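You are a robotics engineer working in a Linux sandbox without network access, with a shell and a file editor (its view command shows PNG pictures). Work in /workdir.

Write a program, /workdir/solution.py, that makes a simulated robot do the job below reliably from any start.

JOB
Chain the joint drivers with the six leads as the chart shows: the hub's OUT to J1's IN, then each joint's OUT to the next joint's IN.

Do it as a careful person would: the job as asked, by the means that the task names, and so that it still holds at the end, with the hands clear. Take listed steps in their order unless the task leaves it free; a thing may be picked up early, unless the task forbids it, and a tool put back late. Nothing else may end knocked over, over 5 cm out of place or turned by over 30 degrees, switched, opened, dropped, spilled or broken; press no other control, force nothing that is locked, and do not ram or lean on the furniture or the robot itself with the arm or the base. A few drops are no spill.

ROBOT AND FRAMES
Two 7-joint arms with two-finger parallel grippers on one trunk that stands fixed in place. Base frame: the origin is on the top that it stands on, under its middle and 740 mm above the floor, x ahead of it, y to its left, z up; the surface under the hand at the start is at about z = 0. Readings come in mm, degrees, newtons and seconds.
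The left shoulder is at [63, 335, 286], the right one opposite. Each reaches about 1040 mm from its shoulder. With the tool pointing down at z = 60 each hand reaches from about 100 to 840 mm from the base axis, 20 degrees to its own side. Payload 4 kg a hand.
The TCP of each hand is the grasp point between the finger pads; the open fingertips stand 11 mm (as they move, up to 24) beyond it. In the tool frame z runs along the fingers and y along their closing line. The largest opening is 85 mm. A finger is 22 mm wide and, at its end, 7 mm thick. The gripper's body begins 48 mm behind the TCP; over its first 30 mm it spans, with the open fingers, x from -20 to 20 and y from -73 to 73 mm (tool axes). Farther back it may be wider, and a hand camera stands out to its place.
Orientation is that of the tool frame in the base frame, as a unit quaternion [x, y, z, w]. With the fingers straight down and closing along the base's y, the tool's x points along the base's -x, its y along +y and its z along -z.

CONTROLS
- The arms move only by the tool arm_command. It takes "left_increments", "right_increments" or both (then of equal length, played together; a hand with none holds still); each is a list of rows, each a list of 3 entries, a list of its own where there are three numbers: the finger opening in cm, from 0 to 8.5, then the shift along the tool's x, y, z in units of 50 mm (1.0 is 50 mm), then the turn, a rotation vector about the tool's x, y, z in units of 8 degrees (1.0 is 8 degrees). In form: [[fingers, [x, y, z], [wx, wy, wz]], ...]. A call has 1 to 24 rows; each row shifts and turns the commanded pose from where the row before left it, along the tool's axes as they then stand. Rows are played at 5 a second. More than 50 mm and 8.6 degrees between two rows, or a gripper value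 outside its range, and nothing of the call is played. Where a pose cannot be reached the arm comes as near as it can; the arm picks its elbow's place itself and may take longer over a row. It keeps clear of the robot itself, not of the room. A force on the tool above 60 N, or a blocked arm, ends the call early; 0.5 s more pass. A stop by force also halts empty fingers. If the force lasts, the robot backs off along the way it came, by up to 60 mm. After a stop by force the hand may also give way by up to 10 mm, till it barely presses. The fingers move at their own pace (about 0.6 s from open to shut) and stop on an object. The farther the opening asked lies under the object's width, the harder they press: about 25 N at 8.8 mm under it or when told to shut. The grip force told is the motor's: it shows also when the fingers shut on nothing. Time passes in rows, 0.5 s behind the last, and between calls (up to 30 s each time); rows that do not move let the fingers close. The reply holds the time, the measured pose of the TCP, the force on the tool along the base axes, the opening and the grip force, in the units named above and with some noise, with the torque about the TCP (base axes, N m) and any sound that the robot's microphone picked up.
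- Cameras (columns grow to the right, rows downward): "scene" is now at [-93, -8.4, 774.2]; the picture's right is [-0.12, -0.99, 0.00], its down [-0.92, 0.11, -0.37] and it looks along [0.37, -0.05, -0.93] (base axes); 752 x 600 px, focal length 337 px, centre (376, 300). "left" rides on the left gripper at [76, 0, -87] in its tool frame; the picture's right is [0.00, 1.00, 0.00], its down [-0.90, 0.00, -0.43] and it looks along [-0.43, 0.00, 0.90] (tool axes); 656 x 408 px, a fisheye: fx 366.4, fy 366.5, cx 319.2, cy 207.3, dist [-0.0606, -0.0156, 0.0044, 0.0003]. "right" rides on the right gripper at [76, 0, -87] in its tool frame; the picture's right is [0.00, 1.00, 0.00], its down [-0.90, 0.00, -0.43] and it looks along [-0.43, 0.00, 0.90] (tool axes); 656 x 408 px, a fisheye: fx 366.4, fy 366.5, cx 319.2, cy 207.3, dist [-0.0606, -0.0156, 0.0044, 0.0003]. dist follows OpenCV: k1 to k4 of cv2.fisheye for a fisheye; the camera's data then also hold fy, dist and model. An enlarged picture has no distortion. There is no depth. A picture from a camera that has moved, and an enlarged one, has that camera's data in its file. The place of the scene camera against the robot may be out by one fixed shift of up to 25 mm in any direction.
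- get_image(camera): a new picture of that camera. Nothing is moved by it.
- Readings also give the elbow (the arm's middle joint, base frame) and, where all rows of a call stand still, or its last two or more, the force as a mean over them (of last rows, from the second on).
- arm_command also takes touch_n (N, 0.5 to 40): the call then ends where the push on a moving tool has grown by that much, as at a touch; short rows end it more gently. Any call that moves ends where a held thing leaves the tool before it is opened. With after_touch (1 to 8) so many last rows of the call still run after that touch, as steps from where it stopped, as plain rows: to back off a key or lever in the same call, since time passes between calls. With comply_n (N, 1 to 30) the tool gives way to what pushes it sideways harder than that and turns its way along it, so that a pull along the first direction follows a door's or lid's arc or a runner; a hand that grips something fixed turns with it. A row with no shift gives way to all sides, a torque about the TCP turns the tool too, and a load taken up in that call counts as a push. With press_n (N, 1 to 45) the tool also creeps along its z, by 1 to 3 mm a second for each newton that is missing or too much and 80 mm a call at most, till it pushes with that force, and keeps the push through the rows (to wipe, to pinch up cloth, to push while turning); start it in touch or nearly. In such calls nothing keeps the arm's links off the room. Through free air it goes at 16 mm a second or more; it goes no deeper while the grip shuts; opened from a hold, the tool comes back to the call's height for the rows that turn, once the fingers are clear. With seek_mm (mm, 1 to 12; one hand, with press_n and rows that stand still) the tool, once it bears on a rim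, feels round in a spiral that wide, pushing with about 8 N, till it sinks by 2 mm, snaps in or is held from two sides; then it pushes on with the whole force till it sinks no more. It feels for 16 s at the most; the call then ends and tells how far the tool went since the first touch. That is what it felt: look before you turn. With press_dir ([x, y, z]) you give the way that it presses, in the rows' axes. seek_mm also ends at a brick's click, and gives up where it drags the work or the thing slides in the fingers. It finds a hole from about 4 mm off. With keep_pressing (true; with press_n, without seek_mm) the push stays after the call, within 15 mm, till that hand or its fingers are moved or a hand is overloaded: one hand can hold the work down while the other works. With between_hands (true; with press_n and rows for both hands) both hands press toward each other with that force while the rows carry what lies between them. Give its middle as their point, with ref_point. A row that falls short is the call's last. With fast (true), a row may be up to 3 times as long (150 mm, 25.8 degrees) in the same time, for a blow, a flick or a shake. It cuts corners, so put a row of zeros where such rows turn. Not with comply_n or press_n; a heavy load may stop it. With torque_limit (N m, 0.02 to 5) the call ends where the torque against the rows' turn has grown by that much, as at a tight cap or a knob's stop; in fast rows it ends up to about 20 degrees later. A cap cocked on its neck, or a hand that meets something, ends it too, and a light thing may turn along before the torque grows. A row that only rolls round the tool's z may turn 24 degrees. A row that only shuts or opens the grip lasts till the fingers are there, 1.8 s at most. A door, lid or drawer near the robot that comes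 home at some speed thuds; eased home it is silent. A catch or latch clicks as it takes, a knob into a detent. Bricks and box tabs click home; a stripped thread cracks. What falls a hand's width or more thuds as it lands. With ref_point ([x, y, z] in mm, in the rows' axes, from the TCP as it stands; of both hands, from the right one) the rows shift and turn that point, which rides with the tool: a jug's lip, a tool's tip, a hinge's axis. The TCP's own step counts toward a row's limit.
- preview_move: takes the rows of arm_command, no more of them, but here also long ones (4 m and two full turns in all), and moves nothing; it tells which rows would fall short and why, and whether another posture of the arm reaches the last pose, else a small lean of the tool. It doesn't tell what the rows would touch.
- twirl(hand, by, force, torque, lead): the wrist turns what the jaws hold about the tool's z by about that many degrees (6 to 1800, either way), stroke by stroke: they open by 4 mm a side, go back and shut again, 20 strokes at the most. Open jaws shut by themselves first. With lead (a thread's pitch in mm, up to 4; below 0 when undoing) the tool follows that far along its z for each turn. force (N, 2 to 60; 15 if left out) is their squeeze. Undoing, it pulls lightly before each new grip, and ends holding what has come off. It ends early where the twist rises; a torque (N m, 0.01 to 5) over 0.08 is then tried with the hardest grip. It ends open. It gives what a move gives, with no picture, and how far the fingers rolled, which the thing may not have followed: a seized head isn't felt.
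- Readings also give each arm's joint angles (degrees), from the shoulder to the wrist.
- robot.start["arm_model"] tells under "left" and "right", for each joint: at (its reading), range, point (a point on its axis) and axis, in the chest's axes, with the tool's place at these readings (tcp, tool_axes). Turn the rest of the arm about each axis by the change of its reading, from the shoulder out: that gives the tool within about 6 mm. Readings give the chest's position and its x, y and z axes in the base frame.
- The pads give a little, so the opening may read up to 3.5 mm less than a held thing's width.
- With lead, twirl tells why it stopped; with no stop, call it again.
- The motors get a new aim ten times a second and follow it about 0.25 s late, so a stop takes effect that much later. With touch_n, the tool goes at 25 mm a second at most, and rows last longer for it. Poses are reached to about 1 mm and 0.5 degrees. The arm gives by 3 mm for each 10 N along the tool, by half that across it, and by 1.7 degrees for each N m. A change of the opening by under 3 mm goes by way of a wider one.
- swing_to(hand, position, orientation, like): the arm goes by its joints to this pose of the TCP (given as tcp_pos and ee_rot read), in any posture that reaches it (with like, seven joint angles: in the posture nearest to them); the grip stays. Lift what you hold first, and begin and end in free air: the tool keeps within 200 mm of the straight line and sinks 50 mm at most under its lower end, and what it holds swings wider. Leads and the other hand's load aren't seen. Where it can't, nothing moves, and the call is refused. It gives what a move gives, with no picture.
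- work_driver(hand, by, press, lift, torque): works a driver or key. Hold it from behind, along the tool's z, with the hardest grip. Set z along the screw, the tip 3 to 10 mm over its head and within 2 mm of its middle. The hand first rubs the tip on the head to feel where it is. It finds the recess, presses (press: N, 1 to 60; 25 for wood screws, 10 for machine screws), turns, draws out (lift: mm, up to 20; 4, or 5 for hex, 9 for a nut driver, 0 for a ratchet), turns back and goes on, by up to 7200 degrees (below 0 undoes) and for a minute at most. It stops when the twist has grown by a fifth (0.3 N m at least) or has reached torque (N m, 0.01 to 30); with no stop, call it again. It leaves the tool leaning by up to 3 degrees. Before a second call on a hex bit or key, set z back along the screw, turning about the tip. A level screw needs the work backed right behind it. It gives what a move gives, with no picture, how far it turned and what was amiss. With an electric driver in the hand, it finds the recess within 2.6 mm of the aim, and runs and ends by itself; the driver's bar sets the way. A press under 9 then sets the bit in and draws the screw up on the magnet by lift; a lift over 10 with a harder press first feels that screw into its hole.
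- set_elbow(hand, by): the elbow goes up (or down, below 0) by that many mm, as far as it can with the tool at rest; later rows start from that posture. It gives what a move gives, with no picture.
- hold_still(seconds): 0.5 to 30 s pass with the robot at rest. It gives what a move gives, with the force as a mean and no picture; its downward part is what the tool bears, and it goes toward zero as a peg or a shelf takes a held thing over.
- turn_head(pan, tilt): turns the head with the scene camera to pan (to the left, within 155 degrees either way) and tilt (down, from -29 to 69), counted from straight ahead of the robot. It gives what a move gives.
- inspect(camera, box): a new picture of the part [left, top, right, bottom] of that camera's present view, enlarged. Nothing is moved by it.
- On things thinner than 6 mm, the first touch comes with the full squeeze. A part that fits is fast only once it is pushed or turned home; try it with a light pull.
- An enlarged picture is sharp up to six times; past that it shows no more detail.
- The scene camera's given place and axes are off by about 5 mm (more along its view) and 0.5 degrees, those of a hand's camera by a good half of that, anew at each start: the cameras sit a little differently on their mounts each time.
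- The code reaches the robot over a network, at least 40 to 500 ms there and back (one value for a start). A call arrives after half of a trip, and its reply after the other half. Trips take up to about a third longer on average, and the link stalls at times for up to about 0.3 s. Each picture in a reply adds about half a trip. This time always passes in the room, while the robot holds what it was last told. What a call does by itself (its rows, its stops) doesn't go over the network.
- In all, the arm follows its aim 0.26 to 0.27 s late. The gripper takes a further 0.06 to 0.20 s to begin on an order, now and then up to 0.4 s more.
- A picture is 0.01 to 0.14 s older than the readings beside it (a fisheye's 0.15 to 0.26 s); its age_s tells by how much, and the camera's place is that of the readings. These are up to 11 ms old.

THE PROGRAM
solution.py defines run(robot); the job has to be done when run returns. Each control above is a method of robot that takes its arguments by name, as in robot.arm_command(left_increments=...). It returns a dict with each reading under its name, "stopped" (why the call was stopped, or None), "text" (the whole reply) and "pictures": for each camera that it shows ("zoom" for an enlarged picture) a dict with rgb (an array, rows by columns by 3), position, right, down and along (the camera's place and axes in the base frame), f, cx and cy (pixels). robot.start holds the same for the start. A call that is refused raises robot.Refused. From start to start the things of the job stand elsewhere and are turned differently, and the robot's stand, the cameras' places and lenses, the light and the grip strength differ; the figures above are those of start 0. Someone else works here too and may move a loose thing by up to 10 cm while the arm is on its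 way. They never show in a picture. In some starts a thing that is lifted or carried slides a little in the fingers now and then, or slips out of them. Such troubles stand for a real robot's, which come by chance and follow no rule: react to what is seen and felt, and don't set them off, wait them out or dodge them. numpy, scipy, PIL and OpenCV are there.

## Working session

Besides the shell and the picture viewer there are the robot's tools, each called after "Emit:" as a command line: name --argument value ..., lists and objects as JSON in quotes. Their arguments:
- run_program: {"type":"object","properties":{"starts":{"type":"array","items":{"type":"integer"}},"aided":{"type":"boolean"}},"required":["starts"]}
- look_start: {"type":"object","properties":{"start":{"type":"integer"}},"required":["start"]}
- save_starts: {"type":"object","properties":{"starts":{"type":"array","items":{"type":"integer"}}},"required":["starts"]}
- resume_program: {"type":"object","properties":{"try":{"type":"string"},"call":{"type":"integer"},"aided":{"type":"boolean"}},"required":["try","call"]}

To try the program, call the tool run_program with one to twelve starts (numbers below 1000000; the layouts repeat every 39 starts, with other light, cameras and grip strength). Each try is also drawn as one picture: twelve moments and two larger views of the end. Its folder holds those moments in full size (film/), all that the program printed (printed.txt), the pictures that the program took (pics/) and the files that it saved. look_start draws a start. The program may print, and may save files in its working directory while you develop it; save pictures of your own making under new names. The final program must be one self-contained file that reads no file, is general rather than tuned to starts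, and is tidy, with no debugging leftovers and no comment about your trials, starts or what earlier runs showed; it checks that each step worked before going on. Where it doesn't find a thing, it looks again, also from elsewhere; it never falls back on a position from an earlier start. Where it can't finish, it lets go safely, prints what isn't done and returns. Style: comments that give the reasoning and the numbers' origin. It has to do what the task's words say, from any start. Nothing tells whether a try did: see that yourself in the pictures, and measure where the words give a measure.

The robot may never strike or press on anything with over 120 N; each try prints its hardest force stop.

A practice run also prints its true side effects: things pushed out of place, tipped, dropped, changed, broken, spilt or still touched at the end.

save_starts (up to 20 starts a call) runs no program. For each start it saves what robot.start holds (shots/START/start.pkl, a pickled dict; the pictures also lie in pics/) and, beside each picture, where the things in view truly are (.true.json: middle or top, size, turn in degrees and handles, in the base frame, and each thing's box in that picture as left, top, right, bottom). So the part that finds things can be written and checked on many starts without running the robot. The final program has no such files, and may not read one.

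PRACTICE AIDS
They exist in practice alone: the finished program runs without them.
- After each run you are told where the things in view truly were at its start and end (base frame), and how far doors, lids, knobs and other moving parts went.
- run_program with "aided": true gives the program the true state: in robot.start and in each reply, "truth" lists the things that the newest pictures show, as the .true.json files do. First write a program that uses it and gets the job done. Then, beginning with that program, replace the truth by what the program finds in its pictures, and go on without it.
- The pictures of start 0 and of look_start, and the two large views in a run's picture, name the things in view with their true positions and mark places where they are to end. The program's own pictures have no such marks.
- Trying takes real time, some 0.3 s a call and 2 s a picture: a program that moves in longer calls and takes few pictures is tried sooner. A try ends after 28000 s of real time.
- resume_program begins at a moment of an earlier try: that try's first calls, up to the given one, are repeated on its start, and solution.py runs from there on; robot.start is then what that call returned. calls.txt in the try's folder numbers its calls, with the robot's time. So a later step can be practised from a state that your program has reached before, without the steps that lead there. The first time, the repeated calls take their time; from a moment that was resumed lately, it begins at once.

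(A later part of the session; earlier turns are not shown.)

View /workdir/tmp/m.png

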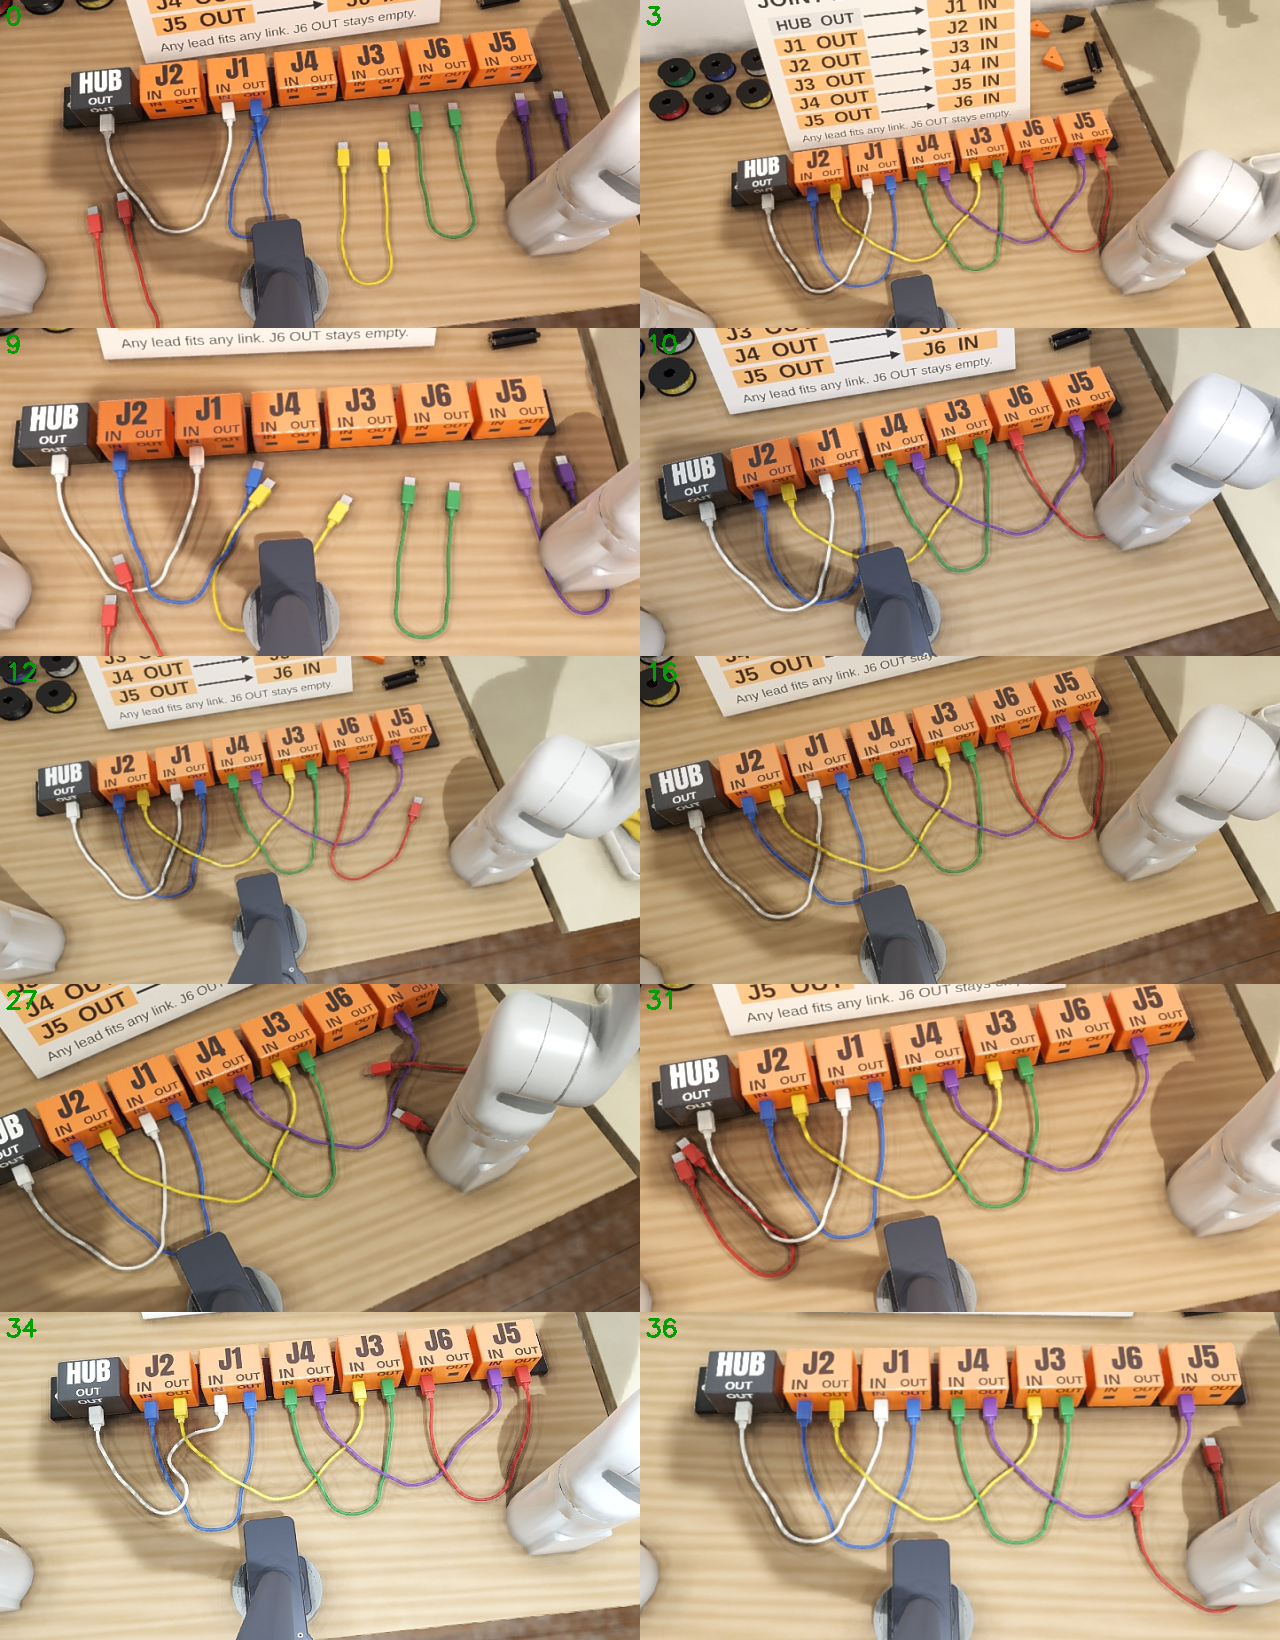

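```bash
cd /workdir && grep -E "^(> plan|< plan|< locate)" runs/016_start0/dev.log | sed -n 11,15p | cut -c1-220; grep -A12 "^> fetch" runs/016_start16/dev.log | sed -e 's/ q \[[^]]*\]//' | cut -c1-170 ; python3 sm.py 016_start10,016_start12,016_start27,016_start31,016_start36
```

```text
< locate [[blu(208.5,-1.6,7,h1.5,s0.98) blu(210.5,-53.0,7,h1.5,s0.97)] _]
> plan [[C:blu(210.5,-53.0,7,h1.5,s0.97) [J1 OUT] 6.1] [C:blu(208.5,-1.6,7,h1.5,s0.98) [J2 IN] 0.0]] [right left] 
< plan [M(10.3 right blu(210.5,-53.0,7,h1.5,s0.97) ('J1', 'OUT') G(17, 0, False) True) []]
> plan [[C:blu(210.5,-53.3,7,h1.5,s0.98) [J1 OUT] 0.0]] [right left] 
< plan [M(0.5 right blu(210.5,-53.3,7,h1.5,s0.98) ('J1', 'OUT') G(17, 0, False) True) []]
> fetch M(2.5 right red(180.0,222.3,7,h18.5,s0.84) ('J6', 'IN') G(23, 10, False) True) [[J5 OUT] [J6 IN]] 
   #384 preview r right hand would fall short: row 3, 4, 5, 6 (row 3: joint 6 at its end (1 is at the shoulder); short by 13.0 mm and 1.0 degrees; another posture of the 
   #385 preview r right hand would fall short: row 3, 4, 5, 6 (row 3: joint 6 at its end (1 is at the shoulder); short by 30.0 mm and 1.0 degrees; another posture of the 
   #386 preview r every row is in reach
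   #387 t672 arm_c r {'touch_n': 7} [163.6 210.2 143.4] F [-0.3  0.3 -0.5] w 15.1  
   #388 t678 arm_c r {'touch_n': 7} [170.5 193.9 260.5] F [ 0.3 -0.6 -0.2] w 15.1  
   #389 t683 arm_c r {'touch_n': 7} [178.  177.4 378.4] F [ 0.1  0.2 -0.2] w 15.1  
   #390 t686 arm_c r {'touch_n': 7} [180.8 169.1 433.2] F [ 0.6  0.3 -0.4] w 15.1  
   #391 t687 arm_c r  [180.8 169.2 432.9] F [ 0.5 -0.6 -1.3] w 15.1  
   #392 t693 arm_c r  [ 168.3 -114.6  430.2] F [ 0.8  0.  -1.1] w 15.1  
   #393 t698 arm_c r  [ 159.6 -302.6  428.3] F [-0.5 -0.4  0.3] w 15.1  
   #394 t699 arm_c r  [ 159.5 -302.5  428.5] F [0.7 1.3 0.5] w 14.7  
   #395 t700 arm_c r  [ 156.1 -301.   430.7] F [ 1.1  0.6 -1. ] w 14.7  
== 016_start10
0 L27 #23 t47 r whi(74,122,h24,0.86) HUBO c2.5 g23/10 dir in
1 L68 #48 t96 r whi(96,68,h-52,0.77) J1I c14.8 g55/0 stg slide(67,109)
2 L99 #66 t128 r whi(64,101,h-69,0.84) J1I c0.5 g17/0 dir touch#78 MISS
3 L125 #80 t154 r whi(63,102,h-68,0.84) J1I c6.0 g14/-10 dir slide(56,120) in
4 L167 #103 t198 r blu(171,69,h-6,0.96) J2I c0.5 g17/0 dir in
5 L205 #125 t234 r blu(179,11,h-17,0.90) J1O c16.8 g55/20 stg slide(160,17)
6 L234 #141 t259 r blu(161,10,h-23,0.90) J1O c16.2 g45/20 stg put
7 L265 #158 t291 r blu(193,-26,h-24,0.89) J1O c4.0 g14/-10R dir in
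8 L313 #189 t346 r yel(181,-87,h-26,0.84) J2O c2.5 g23/10 dir in
9 L354 #214 t386 ~ ~ l yel(162,-135,h-51,0.85) J3I c0.5 g17/0 dir in
10 L405 #249 t452 l gre(103,-185,h-11,0.94) J4I c0.5 g17/0 dir in
11 L446 #274 t492 l gre(95,-240,h-68,0.92) J3O c0.5 g17/0 dir in
12 L493 #305 t541 l pur(170,-339,h-11,0.89) J4O c12.0 g14/10R stg put
13 L535 #334 t586 l pur(177,-237,h3,0.95) J4O c2.5 g23/10 dir in
14 L587 #369 t637 l pur(136,-299,h-61,0.89) J5I c16.2 g65/-10 stg slide(129,-249)
15 L624 #393 t668 l pur(131,-249,h-59,0.91) J5I c9.0 g14/-10 stg put
16 L691 #446 t732 l pur(154,-224,h-40,0.94) J5I c5.5 g23/10R dir in
17 L741 #479 t784 ~ ~ r red(125,202,h-0,0.90) J5O c9.7 g17/-10 stg FETCH touch#520
18 L797 #522 t881 ~ ~ l red(139,-158,h26,0.90) J5O c10.0 g20/-10 stg slide(126,-173) put
19 L847 #556 t941 l red(116,-187,h13,0.92) J5O c5.5 g23/10R dir seek in
20 L909 #601 t1015 l red(86,-141,h60,0.95) J6I c18.2 g85/20 stg slide(52,-151)
21 L940 #619 t1043 l red(49,-147,h73,0.92) J6I c0.5 g17/0 dir in PRINT Stopped: dev time limit ~
== 016_start12
0 L27 #23 t29 r whi(202,125,h22,0.89) J1I c0.5 g17/0 dir in
1 L68 #48 t72 r whi(181,175,h34,0.91) HUBO c0.5 g17/0 dir in
2 L107 #71 t108 r blu(169,3,h5,0.97) J1O c2.5 g23/10 dir seek in
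3 L154 #102 t153 NOTSEEN
4 L177 #117 t165 NOTSEEN r blu(246,66,h-21,0.62) J2I c23.4 g145/10 stg slide(218,130)
5 L218 #145 t199 r blu(247,118,h6,0.81) J2I c46.8 g55/0 stg touch#160 slide(214,131)
6 L252 #165 t226 r blu(215,130,h11,0.80) J2I c2.2 g20/0 dir in
7 L294 #190 t260 r yel(154,-91,h-7,0.88) J3I c0.5 g17/0 dir in
8 L341 #221 t302 r yel(222,13,h26,0.82) J2O c0.5 g17/0 dir in
9 L382 #246 t338 ~ ~ l gre(162,-144,h-1,0.93) J4I c0.5 g17/0 dir in
10 L430 #278 t392 l gre(164,-200,h-63,0.89) J3O c0.5 g17/0 dir seek in
11 L478 #310 t440 l pur(201,-237,h-5,0.94) J4O c0.5 g17/0 dir in
12 L519 #335 t477 l pur(187,-249,h-62,0.85) J5I c0.5 g17/0 dir in
13 L562 #362 t517 ~ ~ r red(201,317,h12,0.94) J6I c3.5 g17/0R dir FETCH touch#400
14 L615 #402 t614 r red(214,-173,h-0,0.93) J6I c2.5 g23/10 dir seek in
15 L665 #435 t666 ~ ~ l red(239,-243,h-5,0.84) J5O c16.2 g85/0 stg slide(229,-226)
16 L706 #463 t714 l red(227,-243,h-16,0.95) J5O c16.2 g85/0 stg slide(160,-222)
17 L738 #481 t738 ~ ~ ~ ~ ~ ~ ~ ~ l red(158,-260,h-36,0.92) J5O c16.8 g75/-10 stg slide(166,-241)
18 L921 #650 t842 ~ ~ ~ ~ ~ ~ ~ ~ l red(157,-255,h-43,0.91) J5O c15.2 g45/-10 stg put
19 L1072 #787 t966 l red(172,-269,h-37,0.91) J5O c10.0 g14/20 stg put
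20 L1150 #851 t1005 l red(166,-263,h-33,0.91) J5O c10.0 g14/20 stg put
21 L1225 #912 t1042 l red(168,-263,h-31,0.91) J5O c9.0 g14/10 stg put
22 L1295 #968 t1081 l red(169,-262,h-31,0.91) J5O c9.0 g14/10 stg put PRINT Stopped: dev time limit ~
== 016_start27
0 L25 #21 t45 r whi(144,44,h-17,0.87) HUBO c5.5 g23/10R dir in
1 L68 #48 t105 r whi(180,-53,h-54,0.86) J1I c0.8 g17/0 dir touch#60 seek in
2 L111 #75 t154 r blu(204,-28,h-32,0.88) J1O c0.5 g17/0 dir in
3 L152 #100 t194 r blu(247,24,h8,0.97) J2I c33.4 g115/10R stg slide(228,27)
4 L187 #122 t228 r blu(231,36,h17,0.99) J2I c19.8 g115/20 stg slide(211,35)
5 L222 #143 t262 r blu(214,47,h27,0.98) J2I c0.5 g17/0 dir in
6 L264 #168 t301 r yel(227,-105,h11,0.88) J2O c0.5 g17/0 dir in
7 L307 #195 t344 ~ ~ l yel(236,-155,h-44,0.84) J3I c2.0 g14/-20 dir in
8 L355 #227 t404 l gre(211,-208,h10,0.94) J4I c0.5 g17/0 dir in
9 L396 #252 t442 l gre(224,-262,h-40,0.93) J3O c0.5 g17/0 dir in
10 L438 #278 t483 l pur(200,-328,h34,0.89) J4O c2.5 g23/10 dir in
11 L482 #306 t522 l pur(241,-333,h-43,0.86) J5I c10.0 g14/-20 stg put
12 L529 #340 t564 l pur(202,-218,h-32,0.77) J5I c25.4 g95/10 stg touch#367 slide(150,-170)
13 L574 #371 t605 l pur(152,-214,h-51,0.91) J5I c13.0 g3/10 stg put
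14 L605 #388 t638 l pur(159,-225,h-22,0.93) J5I c5.6 g23/10 dir in
15 L650 #416 t679 ~ ~ r red(161,189,h64,0.89) J5O c8.0 g14/0 stg FETCH touch#450
16 L699 #452 t777 ~ ~ l red(207,-409,h35,0.88) J5O c10.0 g14/20 stg put
17 L735 #474 t826 l red(131,-277,h47,0.93) J6I c13.5 g17/20R stg put
18 L867 #592 t901 l red(221,-285,h58,0.72) J5O c9.0 g14/-10 stg put
19 L928 #639 t949 ~ l red(147,-288,h23,0.92) J6I c13.0 g14/20R stg slide(141,-307) put
20 L1024 #719 t1018 l red(219,-287,h60,0.78) J5O c9.0 g14/-10 stg put
21 L1087 #768 t1069 ~ PRINT Stopped: dev time limit ~
== 016_start31
0 L27 #23 t35 r whi(193,57,h-20,0.85) J1I c0.5 g17/0 dir in
1 L72 #52 t84 r whi(232,117,h-6,0.86) HUBO c0.5 g17/0 dir in
2 L113 #77 t122 r blu(213,-38,h7,0.98) J1O c0.5 g17/0 dir in
3 L158 #106 t165 NOTSEEN
4 L175 #115 t172 NOTSEEN r blu(253,30,h-6,0.49) J2I c47.2 g45/-10 stg touch#133 slide(240,99)
5 L210 #137 t202 NOTSEEN
6 L247 #165 t230 NOTSEEN r blu(251,50,h-1,0.60) J2I c47.2 g45/-10 stg touch#207 slide(236,98)
7 L306 #211 t284 NOTSEEN
8 L323 #219 t291 NOTSEEN r blu(251,58,h1,0.49) J2I c48.8 g75/10 stg touch#239 slide(217,94)
9 L360 #243 t321 r blu(251,64,h4,0.69) J2I c40.8 g115/0R stg slide(233,93)
10 L402 #271 t362 r blu(241,90,h14,0.81) J2I c24.2 g55/10 stg slide(239,110)
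11 L438 #293 t395 r blu(238,111,h18,0.79) J2I c0.5 g17/0 dir in
12 L481 #319 t433 r yel(212,-100,h-31,0.82) J2O c0.5 g17/0 dir in
13 L524 #346 t476 ~ ~ l yel(145,-135,h-74,0.80) J3I c0.5 g17/0 dir touch#367 MISS
14 L558 #369 t518 l yel(146,-135,h-74,0.80) J3I c6.0 g14/-10 dir in
15 L602 #396 t563 l gre(129,-196,h37,0.87) J3O c7.9 g17/0R dir touch#418 MISS
16 L637 #420 t594 l gre(140,-231,h3,0.92) J4I c7.9 g17/0R dir touch#439 MISS
17 L670 #441 t628 l gre(128,-195,h38,0.87) J3O c12.3 g3/0 stg put touch#463
18 L708 #465 t665 l gre(183,-223,h-14,0.71) J4I c7.1 g23/-10 dir touch#478 MISS
19 L735 #480 t686 l gre(183,-223,h-14,0.73) J4I c11.8 g23/0 dir touch#493 MISS
20 L762 #495 t706 l gre(183,-223,h-14,0.71) J4I c13.8 g14/-20 dir touch#506 MISS
21 L787 #508 t725 l gre(183,-224,h-13,0.70) J4I c15.9 g55/10 stg slide(164,-219)
22 L817 #524 t749 l gre(166,-220,h-12,0.89) J4I c1.3 g20/0 dir in
23 L865 #555 t793 l gre(183,-245,h-54,0.88) J3O c0.5 g17/0 dir slip#572
24 L897 #576 t822 l gre(199,-244,h-50,0.85) J3O c16.8 g95/0 stg slide(206,-195)
25 L927 #592 t846 l gre(195,-203,h-52,0.86) J3O c3.3 g17/0 dir touch#608 in
26 L972 #620 t889 l pur(204,-276,h-20,0.93) J5I c0.5 g17/0 dir in
27 L1013 #645 t925 l pur(228,-171,h28,0.88) J4O c3.7 g23/-20 dir slide(228,-171) seek seek NOT-IN put touch#687
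28 L1074 #689 t1014 l pur(253,-193,h6,0.85) J4O c14.8 g55/0 stg slide(219,-201)
29 L1107 #708 t1042 l pur(218,-195,h11,0.93) J4O c0.5 g17/0 dir in
30 L1149 #733 t1079 ~ ~ PRINT Stopped: dev time limit ~
== 016_start36
0 L28 #22 t44 r whi(110,45,h16,0.85) HUBO c10.0 g14/20 stg put
1 L60 #41 t86 r whi(151,84,h-0,0.88) HUBO c0.5 g17/0 dir in
2 L98 #62 t126 ~ ~ l whi(106,-27,h-86,0.82) J1I c15.0 g3/30 stg put
3 L149 #100 t187 l whi(160,81,h-40,0.84) J1I c0.5 g17/0 dir in
4 L187 #121 t227 l blu(207,-19,h16,0.98) J1O c2.3 g17/0 dir in
5 L224 #142 t263 l blu(252,66,h6,0.86) J2I c43.4 g115/0R stg slide(234,97)
6 L254 #159 t295 l blu(240,94,h16,0.75) J2I c15.8 g55/10 stg slide(224,105)
7 L285 #176 t327 l blu(225,108,h23,0.76) J2I c0.5 g17/0 dir in
8 L325 #199 t365 l yel(187,-96,h3,0.87) J2O c0.5 g17/0 dir in
9 L366 #224 t408 l yel(187,-122,h-60,0.83) J3I c0.5 g17/0 dir in
10 L403 #245 t448 l gre(126,-163,h3,0.95) J4I c0.5 g17/0 dir in
11 L440 #266 t484 l gre(137,-226,h-68,0.91) J3O c0.5 g17/0 dir in
12 L477 #287 t522 l pur(191,-296,h-16,0.87) J4O c3.5 g17/0R dir in
13 L523 #317 t580 l pur(170,-299,h-65,0.84) J5I c15.8 g75/0 stg slide(161,-282)
14 L645 #426 t643 l pur(161,-281,h-64,0.88) J5I c14.8 g55/0 stg slide(151,-264)
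15 L741 #508 t698 l pur(152,-263,h-63,0.90) J5I c10.0 g14/-20 stg put
16 L817 #570 t748 l pur(183,-223,h-45,0.91) J5I c0.5 g17/0 dir in
17 L857 #593 t788 ~ ~ r red(179,207,h0,0.87) J6I c2.7 g23/10 dir FETCH
18 L913 #636 t893 ~ ~ ~ ~ ~ ~ ~ ~ r red(133,-279,h-10,0.96) J5O c12.0 g14/40 stg put touch#676
19 L969 #678 t996 ~ ~ l red(165,-301,h-2,0.94) J5O c11.5 g17/30 stg put
20 L1012 #707 t1047 l red(170,-301,h3,0.93) J5O c12.0 g14/10R stg put
21 L1052 #733 t1090 PRINT Stopped: dev time limit ~
```

```bash
cd /workdir && sed -n 1225,1295p runs/016_start12/dev.log | sed -e 's/ q \[[^]]*\]//' -e 's/hand would fall short//' -e 's/another posture.*//' | cut -c1-150 | awk '/preview/{c++; if(c%4!=1) next} {print}' | head -40; sed -n 738,921p runs/016_start12/dev.log | grep -o "preview . .*(row [0-9]*: [^;]*" | sed -e 's/hand would fall short: row [0-9, ]*//' -e 's/row [0-9]*://' | sort | uniq -c
```

```text
> plug_in [[J5 OUT] [J6 IN]] 
> locate red 
   #913 t1042 arm_c l  [ 165.7 -234.5  110.5] F [-0.3  0.4  0.2] w 22.2  
   #914 preview l every row is in reach
   #915 t1044 arm_c l  [ 211.3 -233.7  217.4] F [-0.1  1.1 -0.3] w 84.9  
   #916 t1045 arm_c l  [ 211.2 -233.8  216.9] F [0.  0.5 0.4] w 84.9  
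   #917 t1046 arm_c l  [ 213.8 -235.7  215.7] F [ 1.1  0.7 -0.7] w 84.9  
   #918 get_image {'camera': 'left'}
< locate [[red(168.0,-263.3,7,h-31.0,s0.90)] _]
> plan [[C:red(168.0,-263.3,7,h-31.0,s0.90) [J5 OUT] 0.0]] [right left] 
   #922 preview l left : row 3, 4, 5, 6, 7, 8, 9 (row 3: the arm would meet the robot's body; short by 19.0 mm and 0.0 degrees; 
   #926 preview l left : row 4, 5, 6, 7 (row 4: the arm would meet the robot's body; short by 12.0 mm and 0.0 degrees; 
   #930 preview l left : row 4, 5, 6, 7, 8, 9, 10 (row 4: the arm would meet the robot's body; short by 24.0 mm and 0.0 degrees; no clear posture reac
   #934 preview l left : row 3, 4, 5 (row 3: the arm would meet the robot's body; short by 8.0 mm and 0.0 degrees; no clear posture reaches the last p
< plan [M(9.0 left red(168.0,-263.3,7,h-31.0,s0.90) ('J5', 'OUT') G(14, 10, False) False) []]
> look_closely red(168.0,-263.3,7,h-31.0,s0.90) 
   #937 t1051 arm_c l  [ 198.3 -251.4  136.3] F [-0.1  1.1 -0.5] w 84.9  
   #938 get_image {'camera': 'left'}
< look_closely C:red(168.7,-263.6,7,h-31.8,s0.91)
> plan [[C:red(168.7,-263.6,7,h-31.8,s0.91) [J5 OUT] 0.0]] [right left] 
   #940 preview l left : row 3, 4, 5, 6 (row 3: the arm would meet the robot's body; short by 9.0 mm and 0.0 degrees; 
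   #944 preview l left : row 4, 5, 6 (row 4: the arm would meet the robot's body; short by 10.0 mm and 0.0 degrees; 
   #948 preview l left : row 4, 5, 6, 7, 8 (row 4: the arm would meet the robot's body; short by 19.0 mm and 0.0 degrees; 
   #952 preview l left : row 5, 6, 7 (row 5: the arm would meet the robot's body; short by 20.0 mm and 0.0 degrees; 
< plan [M(9.0 left red(168.7,-263.6,7,h-31.8,s0.91) ('J5', 'OUT') G(14, 10, False) False) []]
> pick M(9.0 left red(168.7,-263.6,7,h-31.8,s0.91) ('J5', 'OUT') G(14, 10, False) False) [] 
   #956 t1058 arm_c l  [ 169.6 -265.6   86.1] F [ 0.5 -0.7  0.8] w 22.2  
   #957 t1059 arm_c l  [ 169.8 -265.6   86.5] F [0.2 1.6 0.3] w 22.2  
   #958 t1060 arm_c l  [ 169.2 -263.3   86.7] F [0.3 0.4 0.7] w 22.2  
   #959 t1063 arm_c l {'touch_n': 6} [ 161.6 -258.1   28.2] F [ 0.  -0.2  0.2] w 22.2  
   #960 t1065 arm_c l  [ 161.3 -258.    28.4] F [-0.8  0.1  0.2] w 15.3  
< pick True
> put_down M(9.0 left red(168.7,-263.6,7,h-31.8,s0.91) ('J5', 'OUT') G(14, 10, False) False) C:red(168.0,-263.3,7,h-31.0,s0.90) -(266.8,-164.9,40,h-0.
   #961 preview l every row is in reach
   #962 t1070 arm_c l  [ 143.4 -235.4   93.7] F [ 0.5  0.3 -0.7] w 14.9  
   #963 t1073 arm_c l {'touch_n': 5} [ 143.2 -235.2   27.9] F [ 0.3 -0.7  1. ] w 14.9  
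   #964 t1074 arm_c l  [ 143.1 -235.2   28.2] F [-0.4  0.1 -0.3] w 14.9  
< put_down None
   #965 t1076 arm_c l  [ 143.6 -234.3   28.3] F [-0.3  1.1 -0.8] w 21.9  
   #966 t1079 arm_c l {'touch_n': 5} [ 154.2 -234.    87.5] F [0.1 0.5 0.3] w 21.9  
      4 preview l left ( the arm would meet the other arm
    124 preview l left ( the arm would meet the robot's body
```

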